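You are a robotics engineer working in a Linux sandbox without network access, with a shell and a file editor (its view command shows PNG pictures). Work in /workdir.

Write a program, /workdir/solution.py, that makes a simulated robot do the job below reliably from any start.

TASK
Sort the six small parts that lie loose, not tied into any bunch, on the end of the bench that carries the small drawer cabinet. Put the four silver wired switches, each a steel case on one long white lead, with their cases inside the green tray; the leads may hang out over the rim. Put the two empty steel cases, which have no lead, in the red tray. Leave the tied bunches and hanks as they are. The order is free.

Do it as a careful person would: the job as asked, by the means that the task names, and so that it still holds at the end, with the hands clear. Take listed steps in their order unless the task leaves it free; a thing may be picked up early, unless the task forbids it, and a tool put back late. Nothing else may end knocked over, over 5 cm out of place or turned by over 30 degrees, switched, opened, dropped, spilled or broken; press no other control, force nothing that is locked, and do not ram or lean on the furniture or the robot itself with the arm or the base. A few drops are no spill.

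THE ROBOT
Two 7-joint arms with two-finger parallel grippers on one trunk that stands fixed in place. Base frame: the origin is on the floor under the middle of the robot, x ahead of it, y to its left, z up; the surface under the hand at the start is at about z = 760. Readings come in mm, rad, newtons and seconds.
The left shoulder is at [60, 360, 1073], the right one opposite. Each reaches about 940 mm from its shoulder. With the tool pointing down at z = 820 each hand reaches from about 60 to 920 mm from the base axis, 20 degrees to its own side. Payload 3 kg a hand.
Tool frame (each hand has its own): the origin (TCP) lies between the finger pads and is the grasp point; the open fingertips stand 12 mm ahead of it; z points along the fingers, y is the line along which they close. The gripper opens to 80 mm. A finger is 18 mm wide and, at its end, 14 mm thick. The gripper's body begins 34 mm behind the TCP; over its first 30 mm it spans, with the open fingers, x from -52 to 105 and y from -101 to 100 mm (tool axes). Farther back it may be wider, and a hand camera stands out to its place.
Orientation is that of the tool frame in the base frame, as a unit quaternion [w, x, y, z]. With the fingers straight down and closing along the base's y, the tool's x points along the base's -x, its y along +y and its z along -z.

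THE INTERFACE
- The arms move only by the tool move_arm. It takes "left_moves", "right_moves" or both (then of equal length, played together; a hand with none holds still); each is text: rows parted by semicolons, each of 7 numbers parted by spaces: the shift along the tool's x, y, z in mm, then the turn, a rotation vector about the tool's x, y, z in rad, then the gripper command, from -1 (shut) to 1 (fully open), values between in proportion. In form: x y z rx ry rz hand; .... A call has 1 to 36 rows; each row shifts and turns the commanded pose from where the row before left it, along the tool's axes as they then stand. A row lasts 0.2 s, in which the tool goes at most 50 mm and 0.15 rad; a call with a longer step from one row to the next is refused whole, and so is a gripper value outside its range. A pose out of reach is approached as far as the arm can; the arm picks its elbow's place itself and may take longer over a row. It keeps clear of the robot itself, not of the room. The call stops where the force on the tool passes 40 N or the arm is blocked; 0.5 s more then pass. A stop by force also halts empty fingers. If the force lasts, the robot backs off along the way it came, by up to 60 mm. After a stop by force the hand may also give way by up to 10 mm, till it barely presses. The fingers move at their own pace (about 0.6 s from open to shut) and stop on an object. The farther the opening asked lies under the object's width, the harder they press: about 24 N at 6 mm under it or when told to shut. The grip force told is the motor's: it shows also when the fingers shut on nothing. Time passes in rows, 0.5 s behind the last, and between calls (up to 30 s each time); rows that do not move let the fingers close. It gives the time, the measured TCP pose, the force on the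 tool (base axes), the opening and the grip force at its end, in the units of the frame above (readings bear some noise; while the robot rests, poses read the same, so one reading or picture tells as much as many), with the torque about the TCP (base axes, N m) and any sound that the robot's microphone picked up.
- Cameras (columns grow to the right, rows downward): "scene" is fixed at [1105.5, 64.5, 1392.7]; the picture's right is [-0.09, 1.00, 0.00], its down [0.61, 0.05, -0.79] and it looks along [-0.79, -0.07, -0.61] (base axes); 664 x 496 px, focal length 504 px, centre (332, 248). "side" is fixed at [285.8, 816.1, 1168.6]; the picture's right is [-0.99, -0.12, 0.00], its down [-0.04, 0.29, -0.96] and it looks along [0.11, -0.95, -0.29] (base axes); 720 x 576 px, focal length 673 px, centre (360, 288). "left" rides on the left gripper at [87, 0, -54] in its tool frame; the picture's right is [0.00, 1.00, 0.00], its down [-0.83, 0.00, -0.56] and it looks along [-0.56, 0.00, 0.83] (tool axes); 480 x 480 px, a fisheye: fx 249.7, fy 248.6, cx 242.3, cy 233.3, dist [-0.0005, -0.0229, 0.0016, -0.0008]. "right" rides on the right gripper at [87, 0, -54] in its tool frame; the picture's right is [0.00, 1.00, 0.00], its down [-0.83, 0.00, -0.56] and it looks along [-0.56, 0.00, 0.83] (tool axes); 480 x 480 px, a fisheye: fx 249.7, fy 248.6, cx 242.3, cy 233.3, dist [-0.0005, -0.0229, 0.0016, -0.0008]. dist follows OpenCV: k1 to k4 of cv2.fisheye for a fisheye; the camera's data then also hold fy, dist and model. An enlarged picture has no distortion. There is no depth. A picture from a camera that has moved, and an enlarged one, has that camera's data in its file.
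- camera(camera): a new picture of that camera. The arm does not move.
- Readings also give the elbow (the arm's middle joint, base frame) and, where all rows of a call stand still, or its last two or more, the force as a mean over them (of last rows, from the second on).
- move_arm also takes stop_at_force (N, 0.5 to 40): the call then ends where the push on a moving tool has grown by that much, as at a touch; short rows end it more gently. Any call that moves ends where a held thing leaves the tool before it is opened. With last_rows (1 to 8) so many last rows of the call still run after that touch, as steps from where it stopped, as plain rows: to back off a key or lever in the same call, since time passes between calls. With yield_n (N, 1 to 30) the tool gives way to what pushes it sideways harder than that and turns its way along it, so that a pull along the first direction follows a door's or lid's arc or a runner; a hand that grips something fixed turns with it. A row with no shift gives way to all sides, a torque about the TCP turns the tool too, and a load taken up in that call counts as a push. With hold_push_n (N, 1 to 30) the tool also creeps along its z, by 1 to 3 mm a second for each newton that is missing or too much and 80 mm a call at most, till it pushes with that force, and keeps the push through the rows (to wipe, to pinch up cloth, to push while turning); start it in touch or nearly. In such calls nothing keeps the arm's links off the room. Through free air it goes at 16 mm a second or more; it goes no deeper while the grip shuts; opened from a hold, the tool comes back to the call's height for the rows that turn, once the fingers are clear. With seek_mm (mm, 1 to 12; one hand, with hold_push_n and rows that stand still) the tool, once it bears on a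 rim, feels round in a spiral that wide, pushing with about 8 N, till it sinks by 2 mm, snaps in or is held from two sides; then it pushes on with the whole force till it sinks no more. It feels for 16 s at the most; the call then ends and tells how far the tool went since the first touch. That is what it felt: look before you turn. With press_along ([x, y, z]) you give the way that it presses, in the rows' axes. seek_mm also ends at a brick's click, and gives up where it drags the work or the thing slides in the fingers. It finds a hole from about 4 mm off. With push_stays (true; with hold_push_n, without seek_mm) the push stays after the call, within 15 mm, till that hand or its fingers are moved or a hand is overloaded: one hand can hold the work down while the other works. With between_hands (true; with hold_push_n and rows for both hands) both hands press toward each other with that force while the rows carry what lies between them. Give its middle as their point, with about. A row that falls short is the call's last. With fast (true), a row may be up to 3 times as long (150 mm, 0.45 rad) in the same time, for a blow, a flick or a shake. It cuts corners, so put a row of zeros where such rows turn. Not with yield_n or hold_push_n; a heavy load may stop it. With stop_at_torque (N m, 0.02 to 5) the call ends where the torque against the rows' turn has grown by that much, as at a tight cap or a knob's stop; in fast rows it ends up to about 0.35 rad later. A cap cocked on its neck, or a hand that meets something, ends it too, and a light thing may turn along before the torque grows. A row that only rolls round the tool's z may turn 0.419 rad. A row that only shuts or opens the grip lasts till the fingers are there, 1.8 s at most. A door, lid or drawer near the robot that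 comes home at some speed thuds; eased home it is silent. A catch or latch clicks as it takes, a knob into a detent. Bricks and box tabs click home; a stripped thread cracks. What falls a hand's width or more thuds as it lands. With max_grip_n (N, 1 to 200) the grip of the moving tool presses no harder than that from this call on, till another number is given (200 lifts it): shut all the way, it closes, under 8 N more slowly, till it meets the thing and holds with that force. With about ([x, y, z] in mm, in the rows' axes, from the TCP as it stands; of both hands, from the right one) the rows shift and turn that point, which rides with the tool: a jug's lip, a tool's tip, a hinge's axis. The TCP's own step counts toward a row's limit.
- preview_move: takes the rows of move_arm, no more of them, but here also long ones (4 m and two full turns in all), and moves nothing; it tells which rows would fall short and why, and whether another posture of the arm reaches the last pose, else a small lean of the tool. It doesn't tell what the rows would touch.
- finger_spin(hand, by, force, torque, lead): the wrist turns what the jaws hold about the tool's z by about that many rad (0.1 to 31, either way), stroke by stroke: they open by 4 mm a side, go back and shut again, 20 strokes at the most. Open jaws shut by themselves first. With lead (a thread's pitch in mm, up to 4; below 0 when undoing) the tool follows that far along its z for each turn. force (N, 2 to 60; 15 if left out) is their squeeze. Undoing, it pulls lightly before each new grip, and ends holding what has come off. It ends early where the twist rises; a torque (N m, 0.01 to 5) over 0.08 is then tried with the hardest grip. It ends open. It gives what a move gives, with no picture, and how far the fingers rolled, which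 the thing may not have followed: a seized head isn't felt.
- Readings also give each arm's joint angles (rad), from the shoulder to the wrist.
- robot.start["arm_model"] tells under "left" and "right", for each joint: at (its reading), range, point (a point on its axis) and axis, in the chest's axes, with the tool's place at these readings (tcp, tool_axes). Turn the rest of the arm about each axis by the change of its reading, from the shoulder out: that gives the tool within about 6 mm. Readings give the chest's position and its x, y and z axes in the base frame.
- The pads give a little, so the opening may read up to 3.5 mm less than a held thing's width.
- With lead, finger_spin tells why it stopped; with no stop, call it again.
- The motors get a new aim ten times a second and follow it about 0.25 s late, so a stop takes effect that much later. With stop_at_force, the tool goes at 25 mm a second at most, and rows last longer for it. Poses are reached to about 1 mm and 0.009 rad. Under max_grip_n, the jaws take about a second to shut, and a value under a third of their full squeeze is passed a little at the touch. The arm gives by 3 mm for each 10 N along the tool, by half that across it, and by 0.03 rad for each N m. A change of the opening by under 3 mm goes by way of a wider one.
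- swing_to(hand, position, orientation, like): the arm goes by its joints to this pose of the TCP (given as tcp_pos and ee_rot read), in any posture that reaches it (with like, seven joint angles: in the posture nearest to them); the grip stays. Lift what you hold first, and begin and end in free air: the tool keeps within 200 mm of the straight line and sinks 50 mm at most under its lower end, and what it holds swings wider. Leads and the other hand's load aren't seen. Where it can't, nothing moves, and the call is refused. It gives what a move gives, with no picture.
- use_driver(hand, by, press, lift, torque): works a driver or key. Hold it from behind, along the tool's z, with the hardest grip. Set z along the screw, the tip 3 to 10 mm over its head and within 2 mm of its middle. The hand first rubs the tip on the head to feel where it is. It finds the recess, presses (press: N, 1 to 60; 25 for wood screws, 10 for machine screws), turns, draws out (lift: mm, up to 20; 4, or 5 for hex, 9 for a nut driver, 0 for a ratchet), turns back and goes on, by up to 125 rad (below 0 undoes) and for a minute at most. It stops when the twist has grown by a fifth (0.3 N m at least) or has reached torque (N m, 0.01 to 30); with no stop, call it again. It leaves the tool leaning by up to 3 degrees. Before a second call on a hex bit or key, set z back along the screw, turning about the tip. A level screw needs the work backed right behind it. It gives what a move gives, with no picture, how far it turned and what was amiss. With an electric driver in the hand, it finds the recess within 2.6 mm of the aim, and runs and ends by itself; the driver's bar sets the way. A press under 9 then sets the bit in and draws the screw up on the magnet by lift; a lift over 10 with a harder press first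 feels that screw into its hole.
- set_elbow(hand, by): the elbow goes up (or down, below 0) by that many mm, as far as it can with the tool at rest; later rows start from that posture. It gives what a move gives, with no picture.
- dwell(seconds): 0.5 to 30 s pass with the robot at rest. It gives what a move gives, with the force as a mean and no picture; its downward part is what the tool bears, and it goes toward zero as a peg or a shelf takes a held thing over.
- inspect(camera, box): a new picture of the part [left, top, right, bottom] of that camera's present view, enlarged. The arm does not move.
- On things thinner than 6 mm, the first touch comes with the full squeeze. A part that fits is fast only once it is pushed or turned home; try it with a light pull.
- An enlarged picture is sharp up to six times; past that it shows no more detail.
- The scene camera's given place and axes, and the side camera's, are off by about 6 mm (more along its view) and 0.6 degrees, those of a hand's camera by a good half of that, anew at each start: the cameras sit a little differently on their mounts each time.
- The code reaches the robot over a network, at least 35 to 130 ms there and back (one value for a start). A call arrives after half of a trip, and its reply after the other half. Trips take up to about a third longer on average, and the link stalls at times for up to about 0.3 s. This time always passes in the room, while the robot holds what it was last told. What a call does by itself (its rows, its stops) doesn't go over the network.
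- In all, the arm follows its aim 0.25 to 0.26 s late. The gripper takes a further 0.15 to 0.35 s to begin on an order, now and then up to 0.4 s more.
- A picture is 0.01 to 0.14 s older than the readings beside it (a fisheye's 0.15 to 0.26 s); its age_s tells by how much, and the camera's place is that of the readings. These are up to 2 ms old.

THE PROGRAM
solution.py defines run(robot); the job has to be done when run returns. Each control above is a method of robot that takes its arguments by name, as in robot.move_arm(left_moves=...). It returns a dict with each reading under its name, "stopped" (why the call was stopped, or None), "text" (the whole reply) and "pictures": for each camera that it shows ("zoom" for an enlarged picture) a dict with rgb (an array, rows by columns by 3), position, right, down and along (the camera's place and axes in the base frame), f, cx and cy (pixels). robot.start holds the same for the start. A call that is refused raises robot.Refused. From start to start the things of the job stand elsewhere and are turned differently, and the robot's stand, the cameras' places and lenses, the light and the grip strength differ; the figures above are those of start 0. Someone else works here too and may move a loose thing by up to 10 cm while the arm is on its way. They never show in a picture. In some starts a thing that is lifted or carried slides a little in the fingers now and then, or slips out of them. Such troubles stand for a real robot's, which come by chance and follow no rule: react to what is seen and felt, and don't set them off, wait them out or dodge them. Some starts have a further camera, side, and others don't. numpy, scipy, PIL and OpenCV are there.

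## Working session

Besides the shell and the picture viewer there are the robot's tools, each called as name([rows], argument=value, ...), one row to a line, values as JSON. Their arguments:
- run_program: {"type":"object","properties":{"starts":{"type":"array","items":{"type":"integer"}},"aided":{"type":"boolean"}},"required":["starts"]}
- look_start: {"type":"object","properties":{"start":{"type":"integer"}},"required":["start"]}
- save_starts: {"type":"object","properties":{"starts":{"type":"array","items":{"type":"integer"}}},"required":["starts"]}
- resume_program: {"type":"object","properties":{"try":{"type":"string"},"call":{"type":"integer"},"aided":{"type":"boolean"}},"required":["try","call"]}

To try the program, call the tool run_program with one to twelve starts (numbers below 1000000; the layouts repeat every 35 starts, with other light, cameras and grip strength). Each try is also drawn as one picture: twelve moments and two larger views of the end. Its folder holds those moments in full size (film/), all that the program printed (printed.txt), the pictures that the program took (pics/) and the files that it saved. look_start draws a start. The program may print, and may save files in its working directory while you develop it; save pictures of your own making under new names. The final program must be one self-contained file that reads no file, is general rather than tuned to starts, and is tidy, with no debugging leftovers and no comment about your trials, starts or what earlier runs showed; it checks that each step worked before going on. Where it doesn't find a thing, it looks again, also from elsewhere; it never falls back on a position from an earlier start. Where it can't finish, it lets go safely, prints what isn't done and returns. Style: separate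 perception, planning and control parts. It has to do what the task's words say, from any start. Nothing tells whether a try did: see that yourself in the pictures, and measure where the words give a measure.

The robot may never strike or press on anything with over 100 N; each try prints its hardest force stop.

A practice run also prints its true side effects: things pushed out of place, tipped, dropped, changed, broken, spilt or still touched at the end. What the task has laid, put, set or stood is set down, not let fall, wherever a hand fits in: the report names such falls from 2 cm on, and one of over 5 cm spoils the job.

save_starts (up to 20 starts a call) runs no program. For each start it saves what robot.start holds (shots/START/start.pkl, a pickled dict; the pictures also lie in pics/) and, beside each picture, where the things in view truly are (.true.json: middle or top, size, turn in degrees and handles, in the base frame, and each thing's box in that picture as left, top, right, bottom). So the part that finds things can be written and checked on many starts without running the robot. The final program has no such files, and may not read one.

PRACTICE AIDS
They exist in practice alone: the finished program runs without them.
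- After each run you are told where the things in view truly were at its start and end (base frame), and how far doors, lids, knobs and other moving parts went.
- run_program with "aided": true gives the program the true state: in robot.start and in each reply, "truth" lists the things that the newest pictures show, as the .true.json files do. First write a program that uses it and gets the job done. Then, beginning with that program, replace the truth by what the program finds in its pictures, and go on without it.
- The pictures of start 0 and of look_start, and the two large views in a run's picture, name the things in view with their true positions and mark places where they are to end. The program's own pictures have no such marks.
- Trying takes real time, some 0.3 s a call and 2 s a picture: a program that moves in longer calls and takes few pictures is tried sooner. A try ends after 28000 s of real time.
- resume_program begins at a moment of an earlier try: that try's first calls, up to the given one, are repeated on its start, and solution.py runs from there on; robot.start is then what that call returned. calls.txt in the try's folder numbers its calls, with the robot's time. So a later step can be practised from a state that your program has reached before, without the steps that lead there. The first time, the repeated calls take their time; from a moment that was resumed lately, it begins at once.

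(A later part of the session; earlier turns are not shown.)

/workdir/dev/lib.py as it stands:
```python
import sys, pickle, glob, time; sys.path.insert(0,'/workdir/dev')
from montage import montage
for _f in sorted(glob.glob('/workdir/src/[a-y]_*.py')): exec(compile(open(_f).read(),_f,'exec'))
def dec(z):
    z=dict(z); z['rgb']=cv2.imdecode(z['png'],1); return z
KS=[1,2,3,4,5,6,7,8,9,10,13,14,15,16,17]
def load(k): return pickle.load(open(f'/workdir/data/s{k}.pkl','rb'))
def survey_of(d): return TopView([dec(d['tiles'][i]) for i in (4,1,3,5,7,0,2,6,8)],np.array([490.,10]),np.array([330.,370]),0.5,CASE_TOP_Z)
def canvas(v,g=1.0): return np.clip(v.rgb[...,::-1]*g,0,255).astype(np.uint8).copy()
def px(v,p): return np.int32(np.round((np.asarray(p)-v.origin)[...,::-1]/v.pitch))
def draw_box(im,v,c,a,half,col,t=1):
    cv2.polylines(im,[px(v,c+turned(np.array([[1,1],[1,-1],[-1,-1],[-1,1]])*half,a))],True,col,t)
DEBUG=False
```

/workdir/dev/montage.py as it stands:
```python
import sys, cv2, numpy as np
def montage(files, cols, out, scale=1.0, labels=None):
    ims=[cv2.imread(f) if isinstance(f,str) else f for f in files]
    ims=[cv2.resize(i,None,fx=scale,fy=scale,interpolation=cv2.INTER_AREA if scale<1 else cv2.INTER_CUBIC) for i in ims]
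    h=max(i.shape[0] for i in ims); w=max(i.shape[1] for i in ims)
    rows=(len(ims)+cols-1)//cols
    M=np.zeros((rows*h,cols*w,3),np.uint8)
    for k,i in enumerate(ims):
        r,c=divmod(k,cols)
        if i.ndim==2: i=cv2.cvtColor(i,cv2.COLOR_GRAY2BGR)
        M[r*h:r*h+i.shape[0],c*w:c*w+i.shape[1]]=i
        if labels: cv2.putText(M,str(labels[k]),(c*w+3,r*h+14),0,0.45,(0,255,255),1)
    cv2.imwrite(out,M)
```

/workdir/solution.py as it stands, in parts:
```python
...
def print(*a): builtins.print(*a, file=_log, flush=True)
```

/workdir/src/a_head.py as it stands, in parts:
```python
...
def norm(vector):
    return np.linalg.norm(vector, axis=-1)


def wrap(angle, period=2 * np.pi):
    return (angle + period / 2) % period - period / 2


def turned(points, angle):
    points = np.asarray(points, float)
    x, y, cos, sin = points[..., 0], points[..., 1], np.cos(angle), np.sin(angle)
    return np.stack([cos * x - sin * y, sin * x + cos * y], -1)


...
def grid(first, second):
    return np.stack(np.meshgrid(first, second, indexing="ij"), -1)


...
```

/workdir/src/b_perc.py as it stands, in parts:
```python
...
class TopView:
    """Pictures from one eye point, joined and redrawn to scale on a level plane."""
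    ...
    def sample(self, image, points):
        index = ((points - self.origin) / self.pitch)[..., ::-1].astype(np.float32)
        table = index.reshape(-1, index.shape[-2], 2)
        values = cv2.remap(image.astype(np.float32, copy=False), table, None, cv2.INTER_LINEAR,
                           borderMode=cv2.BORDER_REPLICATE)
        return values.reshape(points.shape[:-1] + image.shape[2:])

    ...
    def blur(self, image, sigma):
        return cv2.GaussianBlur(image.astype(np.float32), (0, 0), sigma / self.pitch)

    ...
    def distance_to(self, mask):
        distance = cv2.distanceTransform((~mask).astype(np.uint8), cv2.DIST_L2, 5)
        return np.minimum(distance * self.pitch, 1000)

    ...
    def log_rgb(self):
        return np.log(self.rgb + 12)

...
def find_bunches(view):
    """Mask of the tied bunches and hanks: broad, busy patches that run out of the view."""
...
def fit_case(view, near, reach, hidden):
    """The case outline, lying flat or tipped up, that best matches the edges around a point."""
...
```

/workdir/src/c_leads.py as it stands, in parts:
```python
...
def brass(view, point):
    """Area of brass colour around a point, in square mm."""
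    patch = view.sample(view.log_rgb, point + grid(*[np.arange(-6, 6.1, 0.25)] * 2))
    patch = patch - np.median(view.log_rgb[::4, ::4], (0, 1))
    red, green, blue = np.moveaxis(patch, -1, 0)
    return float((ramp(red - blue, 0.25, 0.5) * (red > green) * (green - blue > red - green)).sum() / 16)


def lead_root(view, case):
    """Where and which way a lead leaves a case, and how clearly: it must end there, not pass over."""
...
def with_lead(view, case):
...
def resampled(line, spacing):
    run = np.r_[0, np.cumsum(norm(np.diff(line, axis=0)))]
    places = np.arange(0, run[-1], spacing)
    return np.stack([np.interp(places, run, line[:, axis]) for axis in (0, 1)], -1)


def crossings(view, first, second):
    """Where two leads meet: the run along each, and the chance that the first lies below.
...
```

View /workdir/view/a.png

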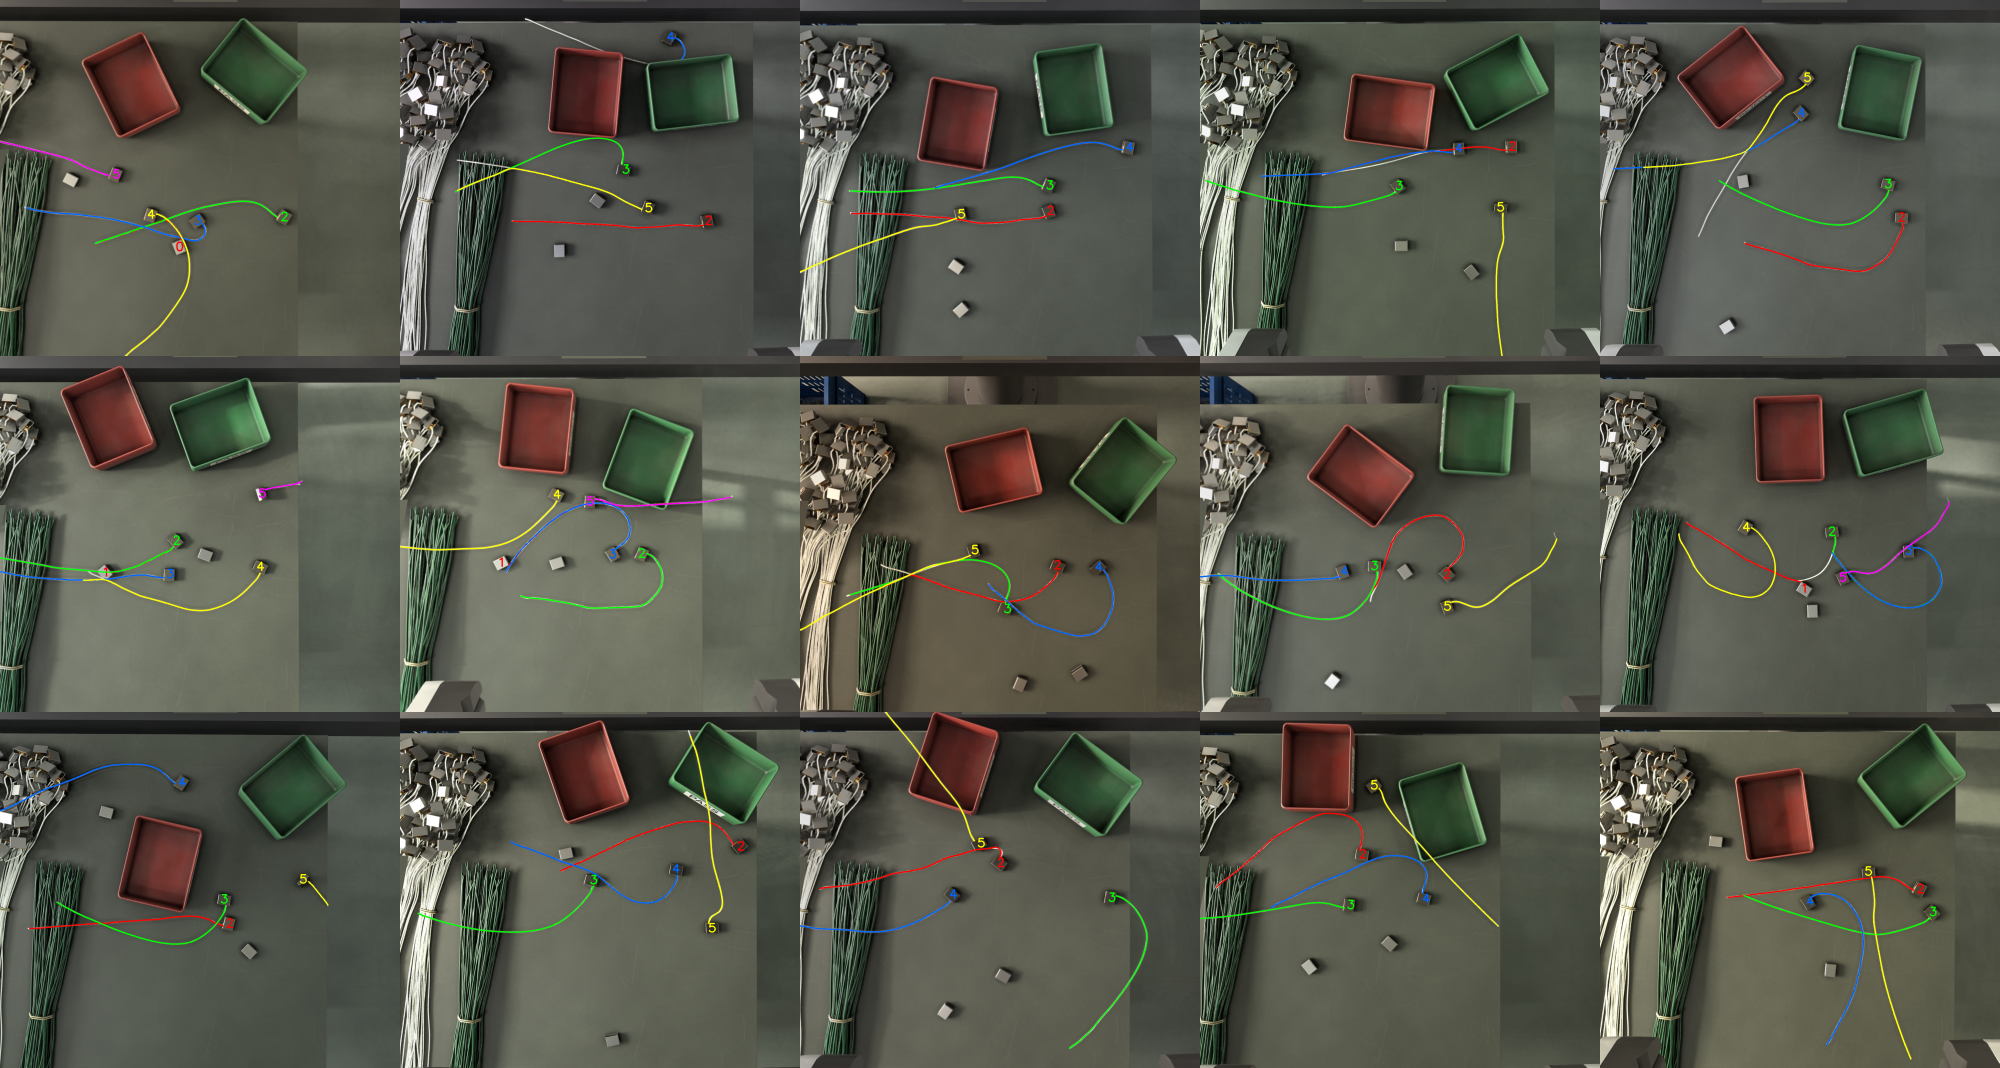

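View /workdir/start0/pics/000_scene.png

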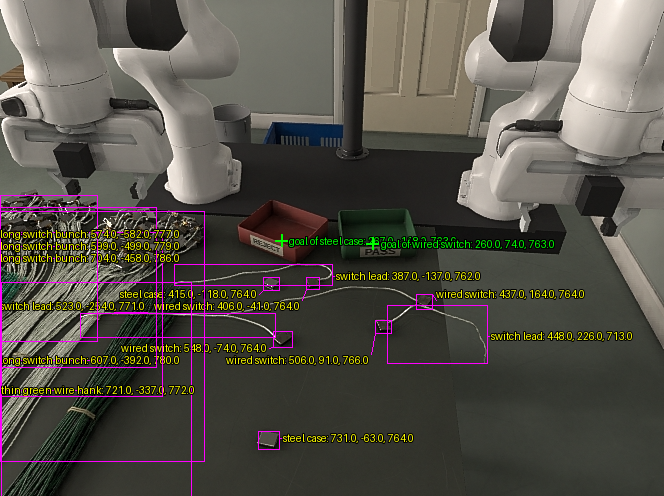

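```bash
cd /workdir; cat > dev/t3.py <<'EOF'
exec(open('/workdir/dev/lib.py').read())
ims=[];labels=[]
for k in (list(map(int,sys.argv[1:])) or KS):
    d=load(k)
    for t,a,b,tr in d['close']:
        c=np.array(t['centre'][:2])
        v=TopView([dec(a)],c,24,0.25,CASE_TOP_Z)
        ims.append(canvas(v)); labels.append(f"{k}{t['name'][0]} t{t.get('tilt',0)}")
montage(ims,12,'view/a.png',0.85,labels)
print(a['f'],a['position'],c)
EOF
python3 dev/t3.py
```

```text
479.5 [461.  134.8 972. ] [460. 136.]
```

View /workdir/view/a.png

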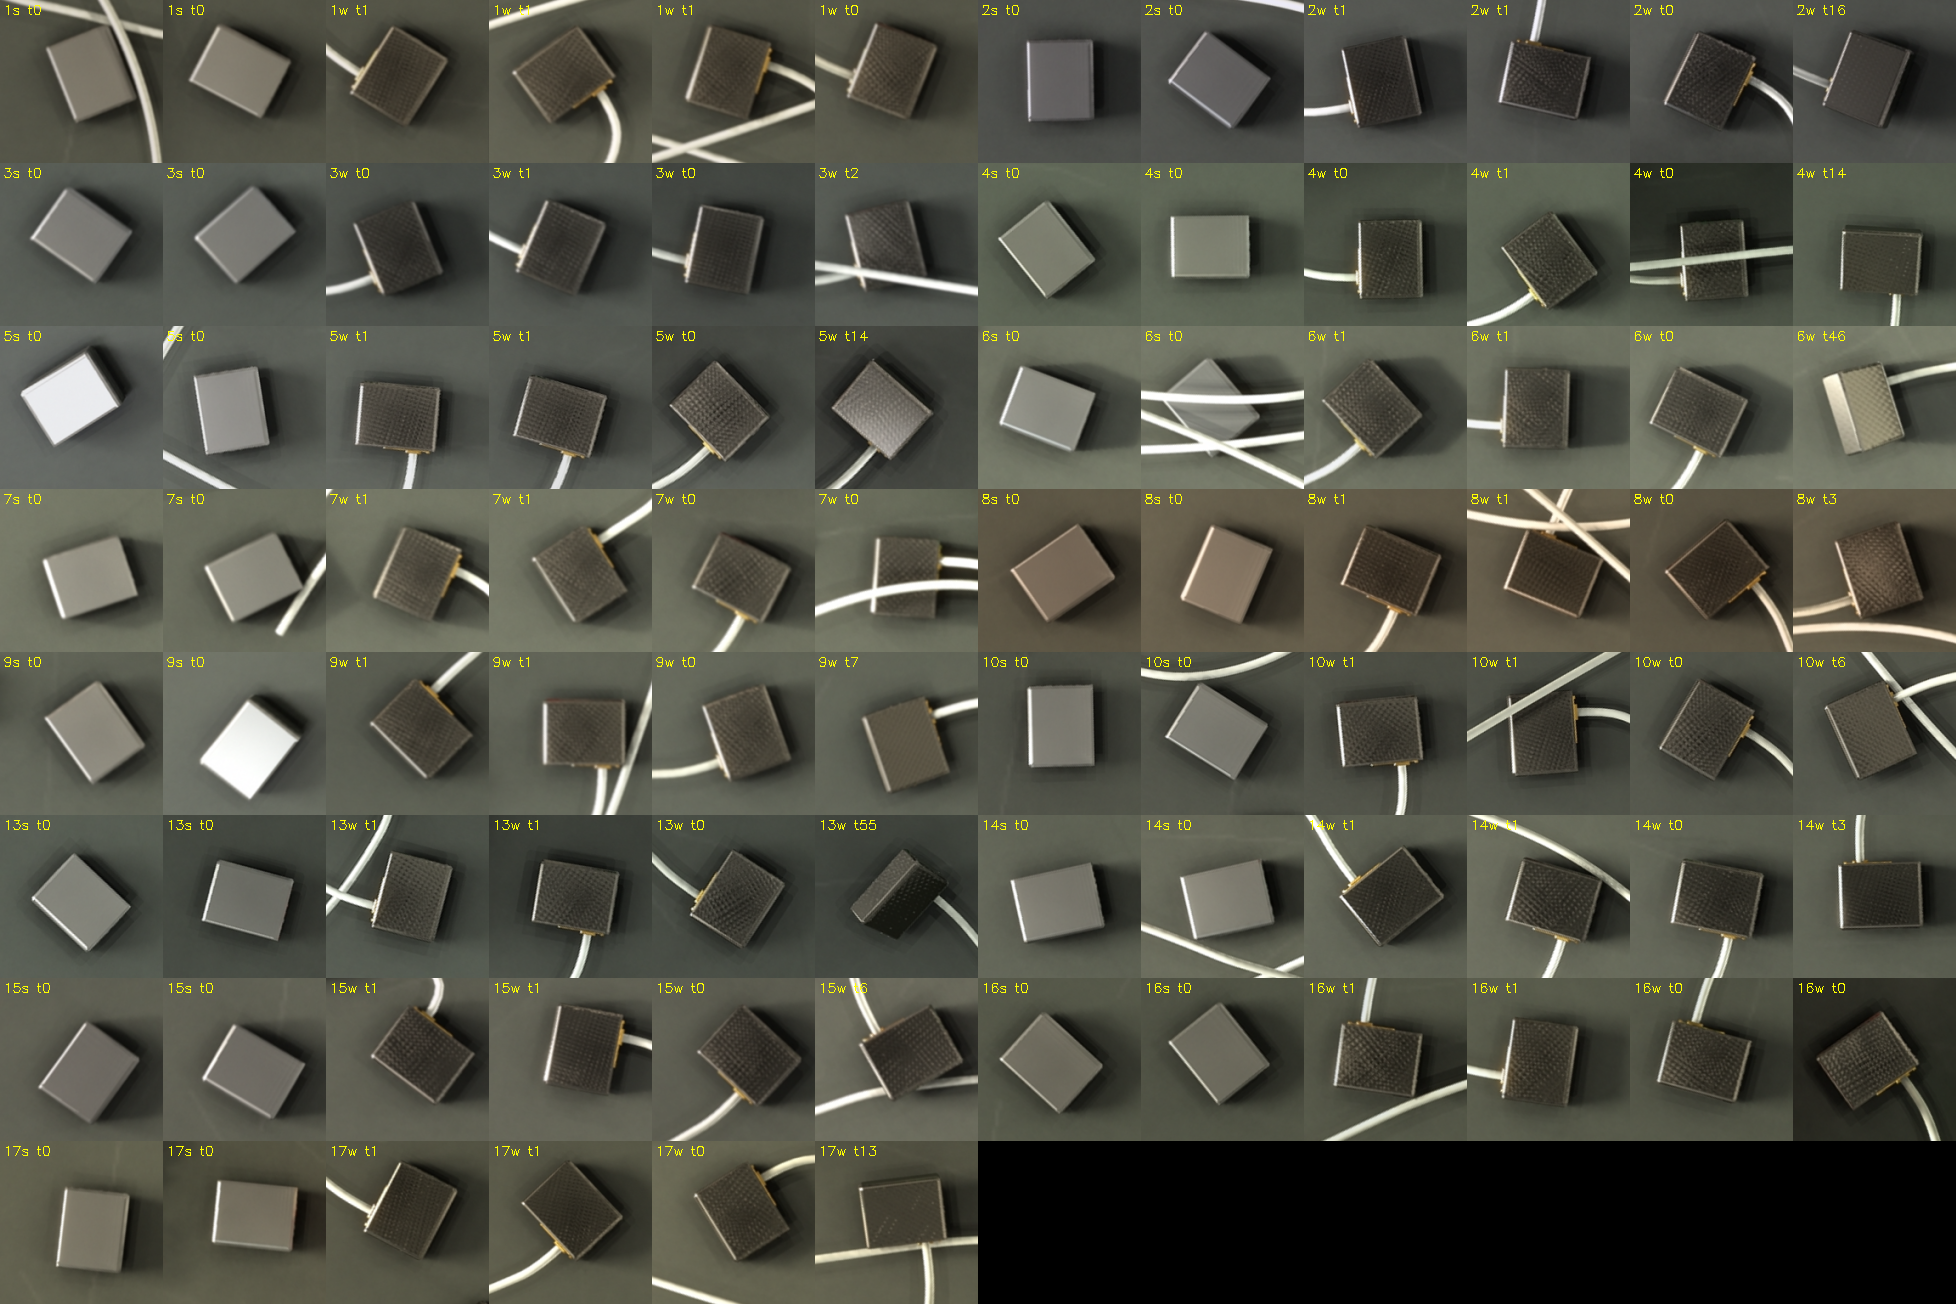

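```bash
cd /workdir; cat > dev/t4.py <<'EOF'
exec(open('/workdir/dev/lib.py').read())
def face(view, case):
    half = np.maximum(case.size / 2 - 3, 1.5)
    points = case.centre + turned(grid(*(np.arange(-h, h, view.pitch) for h in half)), case.angle)
    grey = view.log_rgb.mean(-1)
    clear = view.sample(view.distance_to(view.leads), points) > 2.5
    if clear.sum()<10: return np.nan,np.nan
    grain = view.sample(view.blur(grey, 0.25) - view.blur(grey, 0.8), points)[clear]
    ring = case.centre + grid(*[np.arange(-35,35,1.)]*2)
    return np.median(np.abs(grain)), np.median(view.sample(grey, points)[clear]) - np.percentile(view.sample(grey,ring),60)
rows=[]
for k in (list(map(int,sys.argv[1:])) or KS):
    d=load(k); S=survey_of(d); hs=(S.distance_to(S.leads) < 1.3).astype(np.float32)
    for t,a,b,tr in d['close']:
        c=np.array(t['centre'][:2])
        v=TopView([dec(a)],c,45,0.25,CASE_TOP_Z)
        hidden=(v.distance_to(v.leads) < 1.3).astype(np.float32)
        case=fit_case(v,c,12,hidden)
        cl,root,dr=lead_root(v,case)
        g,l=face(v,case)
        cs=fit_case(S,c,12,hs); gs,ls=face(S,cs); cls,_,_=lead_root(S,cs)
        rows.append((t['name'][0],k,t.get('tilt',0),*(case.centre-c),np.degrees(wrap(case.angle-np.radians(t['yaw']),np.pi)),case.score,*case.size,cl,brass(v,root),g*1000,l,cls,gs*1000,ls))
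for r in sorted(rows): print('%s %2d t%2d  d %4.1f %4.1f a %5.1f  sc %.2f %d %d | cl %.2f br %4.1f g %4.1f l %5.2f | cl %.2f g %4.1f l %5.2f'%r)
EOF
python3 dev/t4.py
```

```text
s  1 t 0  d -3.2 -1.5 a   8.0  sc 0.63 24 19 | cl 0.00 br  0.0 g  1.1 l  0.43 | cl -0.00 g  0.8 l  0.66
s  1 t 0  d -2.4  2.4 a  -3.5  sc 0.66 24 19 | cl 0.73 br  0.0 g  1.2 l  0.33 | cl 0.74 g  0.9 l  0.58
s  2 t 0  d -0.5  1.0 a  -2.5  sc 0.50 24 19 | cl -0.01 br  0.0 g  1.5 l  0.19 | cl 0.00 g  1.4 l  0.51
s  2 t 0  d  0.1 -1.4 a  -3.0  sc 0.59 24 19 | cl 0.00 br  0.0 g  1.6 l  0.16 | cl 0.19 g  1.4 l  0.24
s  3 t 0  d -3.2  0.4 a   3.0  sc 0.66 24 19 | cl -0.00 br  0.0 g  1.1 l  0.25 | cl 0.00 g  0.9 l  0.64
s  3 t 0  d -2.9  0.2 a   0.0  sc 0.65 24 19 | cl -0.01 br  0.0 g  1.3 l  0.26 | cl -0.00 g  1.0 l  0.68
s  4 t 0  d  0.8 -4.5 a  -3.0  sc 0.50 24 19 | cl -0.00 br  0.0 g  1.2 l  0.23 | cl -0.00 g  1.5 l  0.34
s  4 t 0  d  1.3 -3.4 a  -2.0  sc 0.67 24 19 | cl -0.01 br  0.0 g  1.2 l  0.22 | cl 0.00 g  1.9 l  0.19
s  5 t 0  d -3.5 -2.9 a   1.5  sc 0.65 24 19 | cl 0.00 br  0.0 g  0.5 l  0.77 | cl 0.00 g  0.6 l  0.68
s  5 t 0  d  0.8 -3.9 a  -4.0  sc 0.65 24 19 | cl 0.07 br  0.0 g  1.0 l  0.35 | cl 0.13 g  0.8 l  0.52
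s  6 t 0  d -0.6 -4.6 a   1.0  sc 0.54 24 19 | cl -0.01 br  0.0 g  1.1 l  0.18 | cl -0.00 g  1.2 l  0.26
s  6 t 0  d -0.3 -3.5 a   0.0  sc 0.49 24 19 | cl 0.82 br  0.0 g  9.7 l  0.14 | cl 0.82 g  6.6 l  0.39
s  7 t 0  d  1.8  2.8 a   4.0  sc 0.65 24 19 | cl 0.58 br  0.0 g  1.0 l  0.25 | cl 0.51 g  1.0 l  0.53
s  7 t 0  d  2.2  1.3 a   0.5  sc 0.54 24 19 | cl -0.01 br  0.0 g  1.3 l  0.21 | cl -0.01 g  1.0 l  0.43
s  8 t 0  d  0.5  1.0 a   0.0  sc 0.70 24 19 | cl -0.01 br  0.0 g  1.2 l  0.19 | cl -0.01 g  1.7 l  0.11
s  8 t 0  d  1.3  1.6 a  -2.0  sc 0.54 24 19 | cl -0.01 br  0.0 g  1.4 l  0.22 | cl -0.00 g  1.3 l  0.21
s  9 t 0  d -0.7  4.0 a   5.0  sc 0.67 24 19 | cl -0.02 br  0.0 g  1.1 l  0.30 | cl -0.00 g  1.2 l  0.41
s  9 t 0  d  4.0  1.9 a   0.0  sc 0.66 24 19 | cl 0.00 br  0.0 g  0.5 l  0.75 | cl 0.00 g  0.6 l  0.80
s 10 t 0  d -2.6  0.8 a   4.0  sc 0.49 24 19 | cl -0.00 br  0.0 g  1.1 l  0.36 | cl -0.00 g  1.2 l  0.52
s 10 t 0  d -0.9 -1.8 a   4.0  sc 0.65 24 19 | cl 0.22 br  0.0 g  1.4 l  0.32 | cl 0.59 g  1.0 l  0.51
s 13 t 0  d  1.2  3.3 a   3.0  sc 0.49 24 19 | cl 0.00 br  0.0 g  1.4 l  0.37 | cl -0.00 g  1.5 l  0.53
s 13 t 0  d  1.8 -0.2 a   4.5  sc 0.65 24 19 | cl -0.01 br  0.0 g  1.1 l  0.33 | cl -0.01 g  1.6 l  0.38
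s 14 t 0  d  0.7  1.7 a  -0.5  sc 0.54 24 19 | cl 0.16 br  0.0 g  1.1 l  0.19 | cl 0.40 g  1.2 l  0.28
s 14 t 0  d  2.1 -0.1 a  -0.5  sc 0.53 24 19 | cl -0.00 br  0.0 g  1.2 l  0.19 | cl -0.00 g  1.4 l  0.25
s 15 t 0  d  3.5  3.1 a   0.0  sc 0.54 24 19 | cl 0.00 br  0.0 g  1.4 l  0.11 | cl -0.00 g  1.3 l  0.21
s 15 t 0  d  3.7  2.2 a  -2.5  sc 0.61 24 19 | cl 0.00 br  0.0 g  1.4 l  0.13 | cl -0.00 g  0.9 l  0.56
s 16 t 0  d -1.9 -0.9 a   0.5  sc 0.70 24 19 | cl -0.00 br  0.0 g  1.5 l  0.24 | cl 0.00 g  0.8 l  0.58
s 16 t 0  d  0.7 -2.1 a  -2.0  sc 0.70 24 19 | cl -0.02 br  0.0 g  1.5 l  0.18 | cl -0.00 g  1.6 l  0.30
s 17 t 0  d -2.1  3.8 a  -0.5  sc 0.51 24 19 | cl -0.01 br  0.0 g  1.5 l  0.26 | cl -0.01 g  1.5 l  0.47
s 17 t 0  d  2.0  3.3 a  -2.0  sc 0.53 24 19 | cl -0.01 br  0.0 g  1.3 l  0.19 | cl -0.01 g  1.1 l  0.24
w  1 t 0  d -3.1 -0.9 a  -0.5  sc 0.53 24 19 | cl 1.00 br  0.0 g 18.9 l -0.28 | cl 0.99 g  2.5 l  0.00
w  1 t 1  d -3.1 -1.8 a   2.0  sc 0.52 24 19 | cl 1.19 br 20.2 g 14.3 l -0.33 | cl 1.28 g  4.5 l  0.05
w  1 t 1  d -2.2 -2.1 a  -1.0  sc 0.70 24 19 | cl 1.30 br 15.9 g 17.7 l -0.28 | cl 1.06 g  4.0 l  0.00
w  1 t 1  d -1.4 -2.1 a  -1.0  sc 0.63 24 19 | cl 1.00 br  0.0 g 15.3 l -0.34 | cl 0.98 g  7.0 l -0.01
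w  2 t 0  d -0.9  0.5 a  -2.0  sc 0.54 24 19 | cl 1.29 br 17.5 g 35.2 l -0.49 | cl 1.19 g 34.8 l -0.27
w  2 t 1  d -0.8  1.6 a   3.5  sc 0.54 24 19 | cl 1.30 br  7.7 g 36.2 l -0.52 | cl 1.29 g 13.9 l -0.43
w  2 t 1  d -0.7  0.9 a   1.0  sc 0.56 24 19 | cl 1.02 br  0.3 g 23.8 l -0.60 | cl 1.30 g 21.5 l -0.38
w  2 t16  d -1.0 -2.3 a  -2.5  sc 0.49 24 19 | cl 1.00 br  0.0 g  6.0 l -0.22 | cl 1.01 g  6.3 l -0.27
w  3 t 0  d  0.5 -2.5 a   0.0  sc 0.47 24 19 | cl 1.01 br  0.1 g 15.5 l -0.43 | cl 1.30 g  6.3 l -0.20
w  3 t 0  d  1.5 -2.4 a  -1.5  sc 0.50 24 19 | cl 1.00 br  0.0 g 14.4 l -0.33 | cl 1.16 g 12.7 l  0.03
w  3 t 1  d  0.6 -2.4 a  -0.5  sc 0.49 24 19 | cl 1.00 br  0.0 g 16.8 l -0.37 | cl 1.00 g  6.6 l -0.13
w  3 t 2  d  1.1 -2.3 a   1.0  sc 0.44 24 19 | cl 0.96 br  0.0 g 24.4 l -0.27 | cl 0.94 g  2.8 l -0.11
w  4 t 0  d  3.3  4.2 a   2.0  sc 0.50 24 19 | cl 1.07 br  0.7 g 34.7 l -0.35 | cl 1.30 g 26.1 l -0.01
w  4 t 0  d  4.6  3.5 a   2.5  sc 0.46 24 19 | cl 1.02 br  0.4 g 30.7 l -0.32 | cl 1.05 g 15.9 l -0.08
w  4 t 1  d  4.7  0.4 a   0.5  sc 0.64 24 19 | cl 1.30 br  3.9 g 37.5 l -0.45 | cl 1.13 g 35.4 l -0.13
w  4 t14  d  4.0  1.5 a   4.0  sc 0.53 24 19 | cl 1.01 br  0.2 g 13.2 l -0.33 | cl 1.00 g 30.6 l -0.28
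w  5 t 0  d  0.6 -4.3 a  -1.5  sc 0.53 24 19 | cl 1.29 br  5.7 g 41.0 l -0.07 | cl 1.27 g  8.8 l  0.16
w  5 t 1  d  2.3 -3.2 a   1.0  sc 0.57 24 19 | cl 1.30 br  6.1 g 24.4 l -0.30 | cl 1.27 g 11.7 l  0.02
w  5 t 1  d  2.3 -3.1 a   1.5  sc 0.52 24 19 | cl 1.30 br  6.2 g 24.1 l -0.32 | cl 0.99 g 12.4 l -0.00
w  5 t14  d  0.2 -4.3 a   7.5  sc 0.61 24 19 | cl 0.94 br  0.8 g 17.2 l  0.46 | cl 1.26 g  8.2 l  0.42
w  6 t 0  d  0.5 -3.6 a   1.0  sc 0.71 24 19 | cl 1.29 br  2.9 g 22.2 l -0.48 | cl 1.04 g  7.9 l -0.17
w  6 t 1  d -0.6 -3.0 a   0.5  sc 0.53 24 19 | cl 1.00 br  0.0 g 25.1 l -0.46 | cl 0.98 g  5.9 l -0.14
w  6 t 1  d  0.1 -3.9 a  -1.0  sc 0.59 24 19 | cl 1.26 br  2.6 g 28.9 l -0.42 | cl 0.96 g 24.2 l -0.13
w  6 t46  d  0.4 -3.6 a   4.5  sc 0.58 24 19 | cl 0.80 br  0.0 g 13.9 l  0.12 | cl 0.96 g 38.7 l -0.41
w  7 t 0  d  0.5  3.1 a   0.0  sc 0.70 24 19 | cl 1.29 br  2.9 g 23.2 l -0.28 | cl 1.07 g  3.1 l -0.00
w  7 t 0  d  2.3  5.4 a   0.5  sc 0.43 24 19 | cl 1.30 br  8.3 g 17.8 l -0.35 | cl 1.30 g 15.9 l -0.14
w  7 t 1  d  0.6  3.0 a   1.5  sc 0.60 24 19 | cl 1.28 br 16.9 g 15.7 l -0.36 | cl 1.17 g  3.0 l -0.07
w  7 t 1  d  1.3  2.6 a   0.5  sc 0.61 24 19 | cl 1.30 br 14.8 g 16.4 l -0.36 | cl 1.29 g  2.7 l -0.08
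w  8 t 0  d -0.2  2.5 a   0.5  sc 0.76 24 19 | cl 1.29 br 17.4 g 21.4 l -0.53 | cl 1.00 g 14.6 l -0.25
w  8 t 1  d -0.6  2.4 a  -0.5  sc 0.76 24 19 | cl 1.30 br  6.1 g 22.5 l -0.53 | cl 1.10 g  7.0 l -0.30
w  8 t 1  d  1.2  1.7 a   0.5  sc 0.62 24 19 | cl 1.30 br  9.8 g 21.8 l -0.58 | cl 1.30 g  3.3 l -0.25
w  8 t 3  d -0.6  1.9 a   0.5  sc 0.49 24 19 | cl 1.01 br  0.1 g 32.6 l -0.13 | cl 1.00 g  6.0 l -0.28
w  9 t 0  d -0.4  4.1 a   1.0  sc 0.51 24 19 | cl 1.00 br  0.0 g 16.7 l -0.34 | cl 0.98 g  2.5 l -0.07
w  9 t 1  d -1.0  3.5 a   0.0  sc 0.47 24 19 | cl 1.30 br  3.7 g 16.8 l -0.32 | cl 1.00 g  4.0 l -0.12
w  9 t 1  d -0.4  3.2 a   1.5  sc 0.52 24 19 | cl 1.27 br 18.0 g 18.6 l -0.32 | cl 1.27 g  5.5 l -0.13
w  9 t 7  d  3.5  2.2 a  -0.5  sc 0.50 24 21 | cl 1.30 br  8.6 g  6.3 l -0.14 | cl 1.27 g  7.7 l -0.18
w 10 t 0  d -1.4 -1.5 a   0.0  sc 0.76 24 19 | cl 1.29 br 12.1 g 38.4 l -0.30 | cl 1.29 g  2.6 l -0.01
w 10 t 1  d -0.9 -1.6 a  -1.0  sc 0.51 24 19 | cl 1.30 br  6.8 g 28.6 l -0.27 | cl 1.21 g 13.5 l -0.07
w 10 t 1  d -0.4 -2.0 a  -1.0  sc 0.47 24 19 | cl 1.30 br 12.7 g 23.8 l -0.33 | cl 1.11 g 14.8 l -0.04
w 10 t 6  d -0.9 -1.6 a   2.5  sc 0.66 24 19 | cl 1.30 br  5.1 g 16.1 l -0.08 | cl 1.29 g 12.4 l -0.05
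w 13 t 0  d  0.8  1.3 a   1.0  sc 0.69 24 19 | cl 1.30 br  6.7 g 37.0 l -0.25 | cl 1.06 g  5.7 l  0.06
w 13 t 1  d -0.3  1.1 a   0.5  sc 0.53 24 19 | cl 1.07 br  0.7 g 26.5 l -0.24 | cl 1.12 g  7.0 l  0.02
w 13 t 1  d -0.1 -0.5 a  -1.0  sc 0.59 24 19 | cl 1.30 br  7.0 g 27.4 l -0.09 | cl 1.25 g 14.7 l  0.07
w 13 t55  d  0.1  1.1 a   9.0  sc 0.51 24 19 | cl 0.98 br  0.0 g 26.4 l -0.86 | cl 0.91 g 39.5 l  0.07
w 14 t 0  d -0.1  2.1 a  -0.5  sc 0.60 24 19 | cl 1.30 br  4.7 g 29.8 l -0.63 | cl 1.30 g  6.1 l -0.51
w 14 t 1  d  0.2  2.8 a   2.0  sc 0.70 24 19 | cl 1.30 br  7.3 g 23.9 l -0.63 | cl 1.30 g 25.3 l -0.46
w 14 t 1  d  0.6  1.9 a  -2.5  sc 0.68 24 19 | cl 1.30 br  4.7 g 45.7 l -0.65 | cl 0.98 g 53.0 l -0.44
w 14 t 3  d -1.6  3.9 a  -0.0  sc 0.57 24 19 | cl 1.28 br  3.9 g 22.6 l -0.65 | cl 1.23 g 14.9 l -0.60
w 15 t 0  d -1.6  5.6 a   0.0  sc 0.72 24 19 | cl 1.30 br  6.2 g 32.9 l -0.54 | cl 1.00 g  4.0 l -0.39
w 15 t 1  d -2.5  6.0 a   0.0  sc 0.52 24 19 | cl 1.29 br 18.7 g 24.3 l -0.58 | cl 1.00 g 17.6 l -0.28
w 15 t 1  d -1.3  5.2 a   2.0  sc 0.75 24 19 | cl 1.26 br 12.9 g 29.7 l -0.54 | cl 1.23 g 36.0 l -0.35
w 15 t 6  d -2.1  6.3 a   2.5  sc 0.59 24 19 | cl 1.05 br  0.6 g 27.8 l -0.56 | cl 0.98 g  5.2 l -0.47
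w 16 t 0  d  0.5 -1.7 a  -1.5  sc 0.58 24 19 | cl 1.30 br  7.5 g 39.7 l -0.42 | cl 1.28 g 15.5 l -0.22
w 16 t 0  d  1.2 -5.2 a   0.0  sc 0.54 24 19 | cl 1.21 br 14.8 g 59.7 l  0.10 | cl 0.82 g  4.4 l  0.36
w 16 t 1  d -0.8 -1.9 a  -2.0  sc 0.50 24 19 | cl 1.30 br  7.0 g 51.3 l -0.41 | cl 1.30 g 20.0 l -0.22
w 16 t 1  d  1.0 -0.1 a   0.0  sc 0.53 24 19 | cl 1.04 br  0.4 g 35.1 l -0.45 | cl 1.00 g  4.4 l -0.25
w 17 t 0  d -3.0  2.8 a   1.0  sc 0.65 24 19 | cl 1.11 br 14.1 g 24.9 l -0.52 | cl 1.28 g 17.0 l -0.31
w 17 t 1  d -4.4  1.5 a  -4.5  sc 0.60 24 19 | cl 1.01 br  0.2 g 19.3 l -0.44 | cl 1.30 g 17.1 l -0.16
w 17 t 1  d -3.2  1.1 a   2.0  sc 0.72 24 19 | cl 1.28 br  8.3 g 15.7 l -0.52 | cl 1.28 g 19.2 l -0.14
w 17 t13  d -4.2  1.5 a  -0.5  sc 0.53 24 19 | cl 1.01 br  0.1 g  7.5 l -0.28 | cl 1.00 g 13.3 l -0.18
```

```bash
cd /workdir; python3 - <<'EOF'
import json,glob
for k in range(20):
    seen={}
    for f in glob.glob(f'shots/{k}/pics/*.true.json'):
        d=json.load(open(f))
        L=d if isinstance(d,list) else d.get('things',d)
        for t in L:
            if t['name']=='wired switch' and t.get('tilt',0)>5: seen[tuple(t['centre'])]=(t['yaw'],t.get('tilt'),t['size'])
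    print(k,seen)
EOF
cat runs/008_start13/printed.txt | cut -c1-260; cat runs/008_start16/printed.txt | tail -12 | cut -c1-260
```

```text
0 {(506.0, 91.0, 766.0): (21.0, 16, [24.0, 19.0, 8.0])}
1 {}
2 {(544.0, 102.0, 766.0): (159.0, 16, [24.0, 19.0, 8.0])}
3 {}
4 {(547.0, 194.0, 766.0): (-94.0, 14, [24.0, 19.0, 8.0])}
5 {(301.0, 26.0, 766.0): (-131.0, 14, [24.0, 19.0, 8.0])}
6 {(411.0, 128.0, 769.0): (17.0, 46, [24.0, 19.0, 8.0])}
7 {}
8 {}
9 {(626.0, 91.0, 765.0): (19.0, 7, [24.0, 19.0, 8.0])}
10 {(568.0, 91.0, 765.0): (24.0, 6, [24.0, 19.0, 8.0])}
11 {(509.0, -12.0, 766.0): (166.0, 14, [24.0, 19.0, 8.0])}
12 {}
13 {(473.0, 202.0, 772.0): (-42.0, 55, [24.0, 19.0, 8.0])}
14 {}
15 {(407.0, -30.0, 765.0): (119.0, 6, [24.0, 19.0, 8.0])}
16 {}
17 {(460.0, 136.0, 766.0): (-83.0, 13, [24.0, 19.0, 8.0])}
18 {(438.0, 67.0, 766.0): (-177.0, 13, [24.0, 19.0, 8.0])}
19 {(439.0, -15.0, 766.0): (-77.0, 14, [24.0, 19.0, 8.0])}
```

View /workdir/runs/008_start16/film.png

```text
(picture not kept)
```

```bash
cd /workdir; cat > dev/t5.py <<'EOF'
exec(open('/workdir/dev/lib.py').read())
ims=[];labels=[];big=[]
for k in (list(map(int,sys.argv[1:])) or KS):
    d=load(k); v=survey_of(d)
    P=[x for x in d['truth'] if x['name'] in('wired switch',)]
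    hidden=(v.distance_to(v.leads) < 1.3).astype(np.float32)
    cs=[with_lead(v,fit_case(v,np.array(p['centre'][:2]),10,hidden)) for p in P]
    for (i,A),(j,B) in combinations(enumerate(cs,2),2):
        for a,b,p in crossings(v,A.lead,B.lead):
            if min(a,b)>200: continue
            c=resampled(A.lead,0.25)[int(a*4)]
            im=np.clip(v.sample(v.rgb,c+grid(*[np.arange(-20,20,1/6)]*2))[...,::-1],0,255).astype(np.uint8).copy()
            top=(B if p>0.5 else A).lead
            for q in top:
                if norm(q-c)>12: cv2.circle(im,tuple(np.int32((q-c+20)[::-1]*6)),3,(0,0,255),-1)
            ims.append(im); labels.append(f"{k}: {i}<{j}@{a:.0f},{b:.0f}:{p:.2f}")
    im=canvas(v); m=find_bunches(v); im[m]=im[m]*0.6+np.array([100,0,0]); big.append(im)
montage(ims,8,'view/a.png',1,labels); montage(big,5,'view/b.png',0.2)
for t in d['truth']:
    if t['name'] not in('wired switch','steel case','switch lead'): print(t['name'],t.get('centre',t.get('top')),t['size'])
EOF
python3 dev/t5.py
```

```text
red parts tray [358.0, -34.0, 763.0] [136.0, 106.0]
green parts tray [289.0, 208.0, 763.0] [136.0, 106.0]Traceback (most recent call last):
  File "/workdir/dev/t5.py", line 20, in <module>
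    if t['name'] not in('wired switch','steel case','switch lead'): print(t['name'],t.get('centre',t.get('top')),t['size'])
                                                                                                                 ~^^^^^^^^
KeyError: 'size'
```

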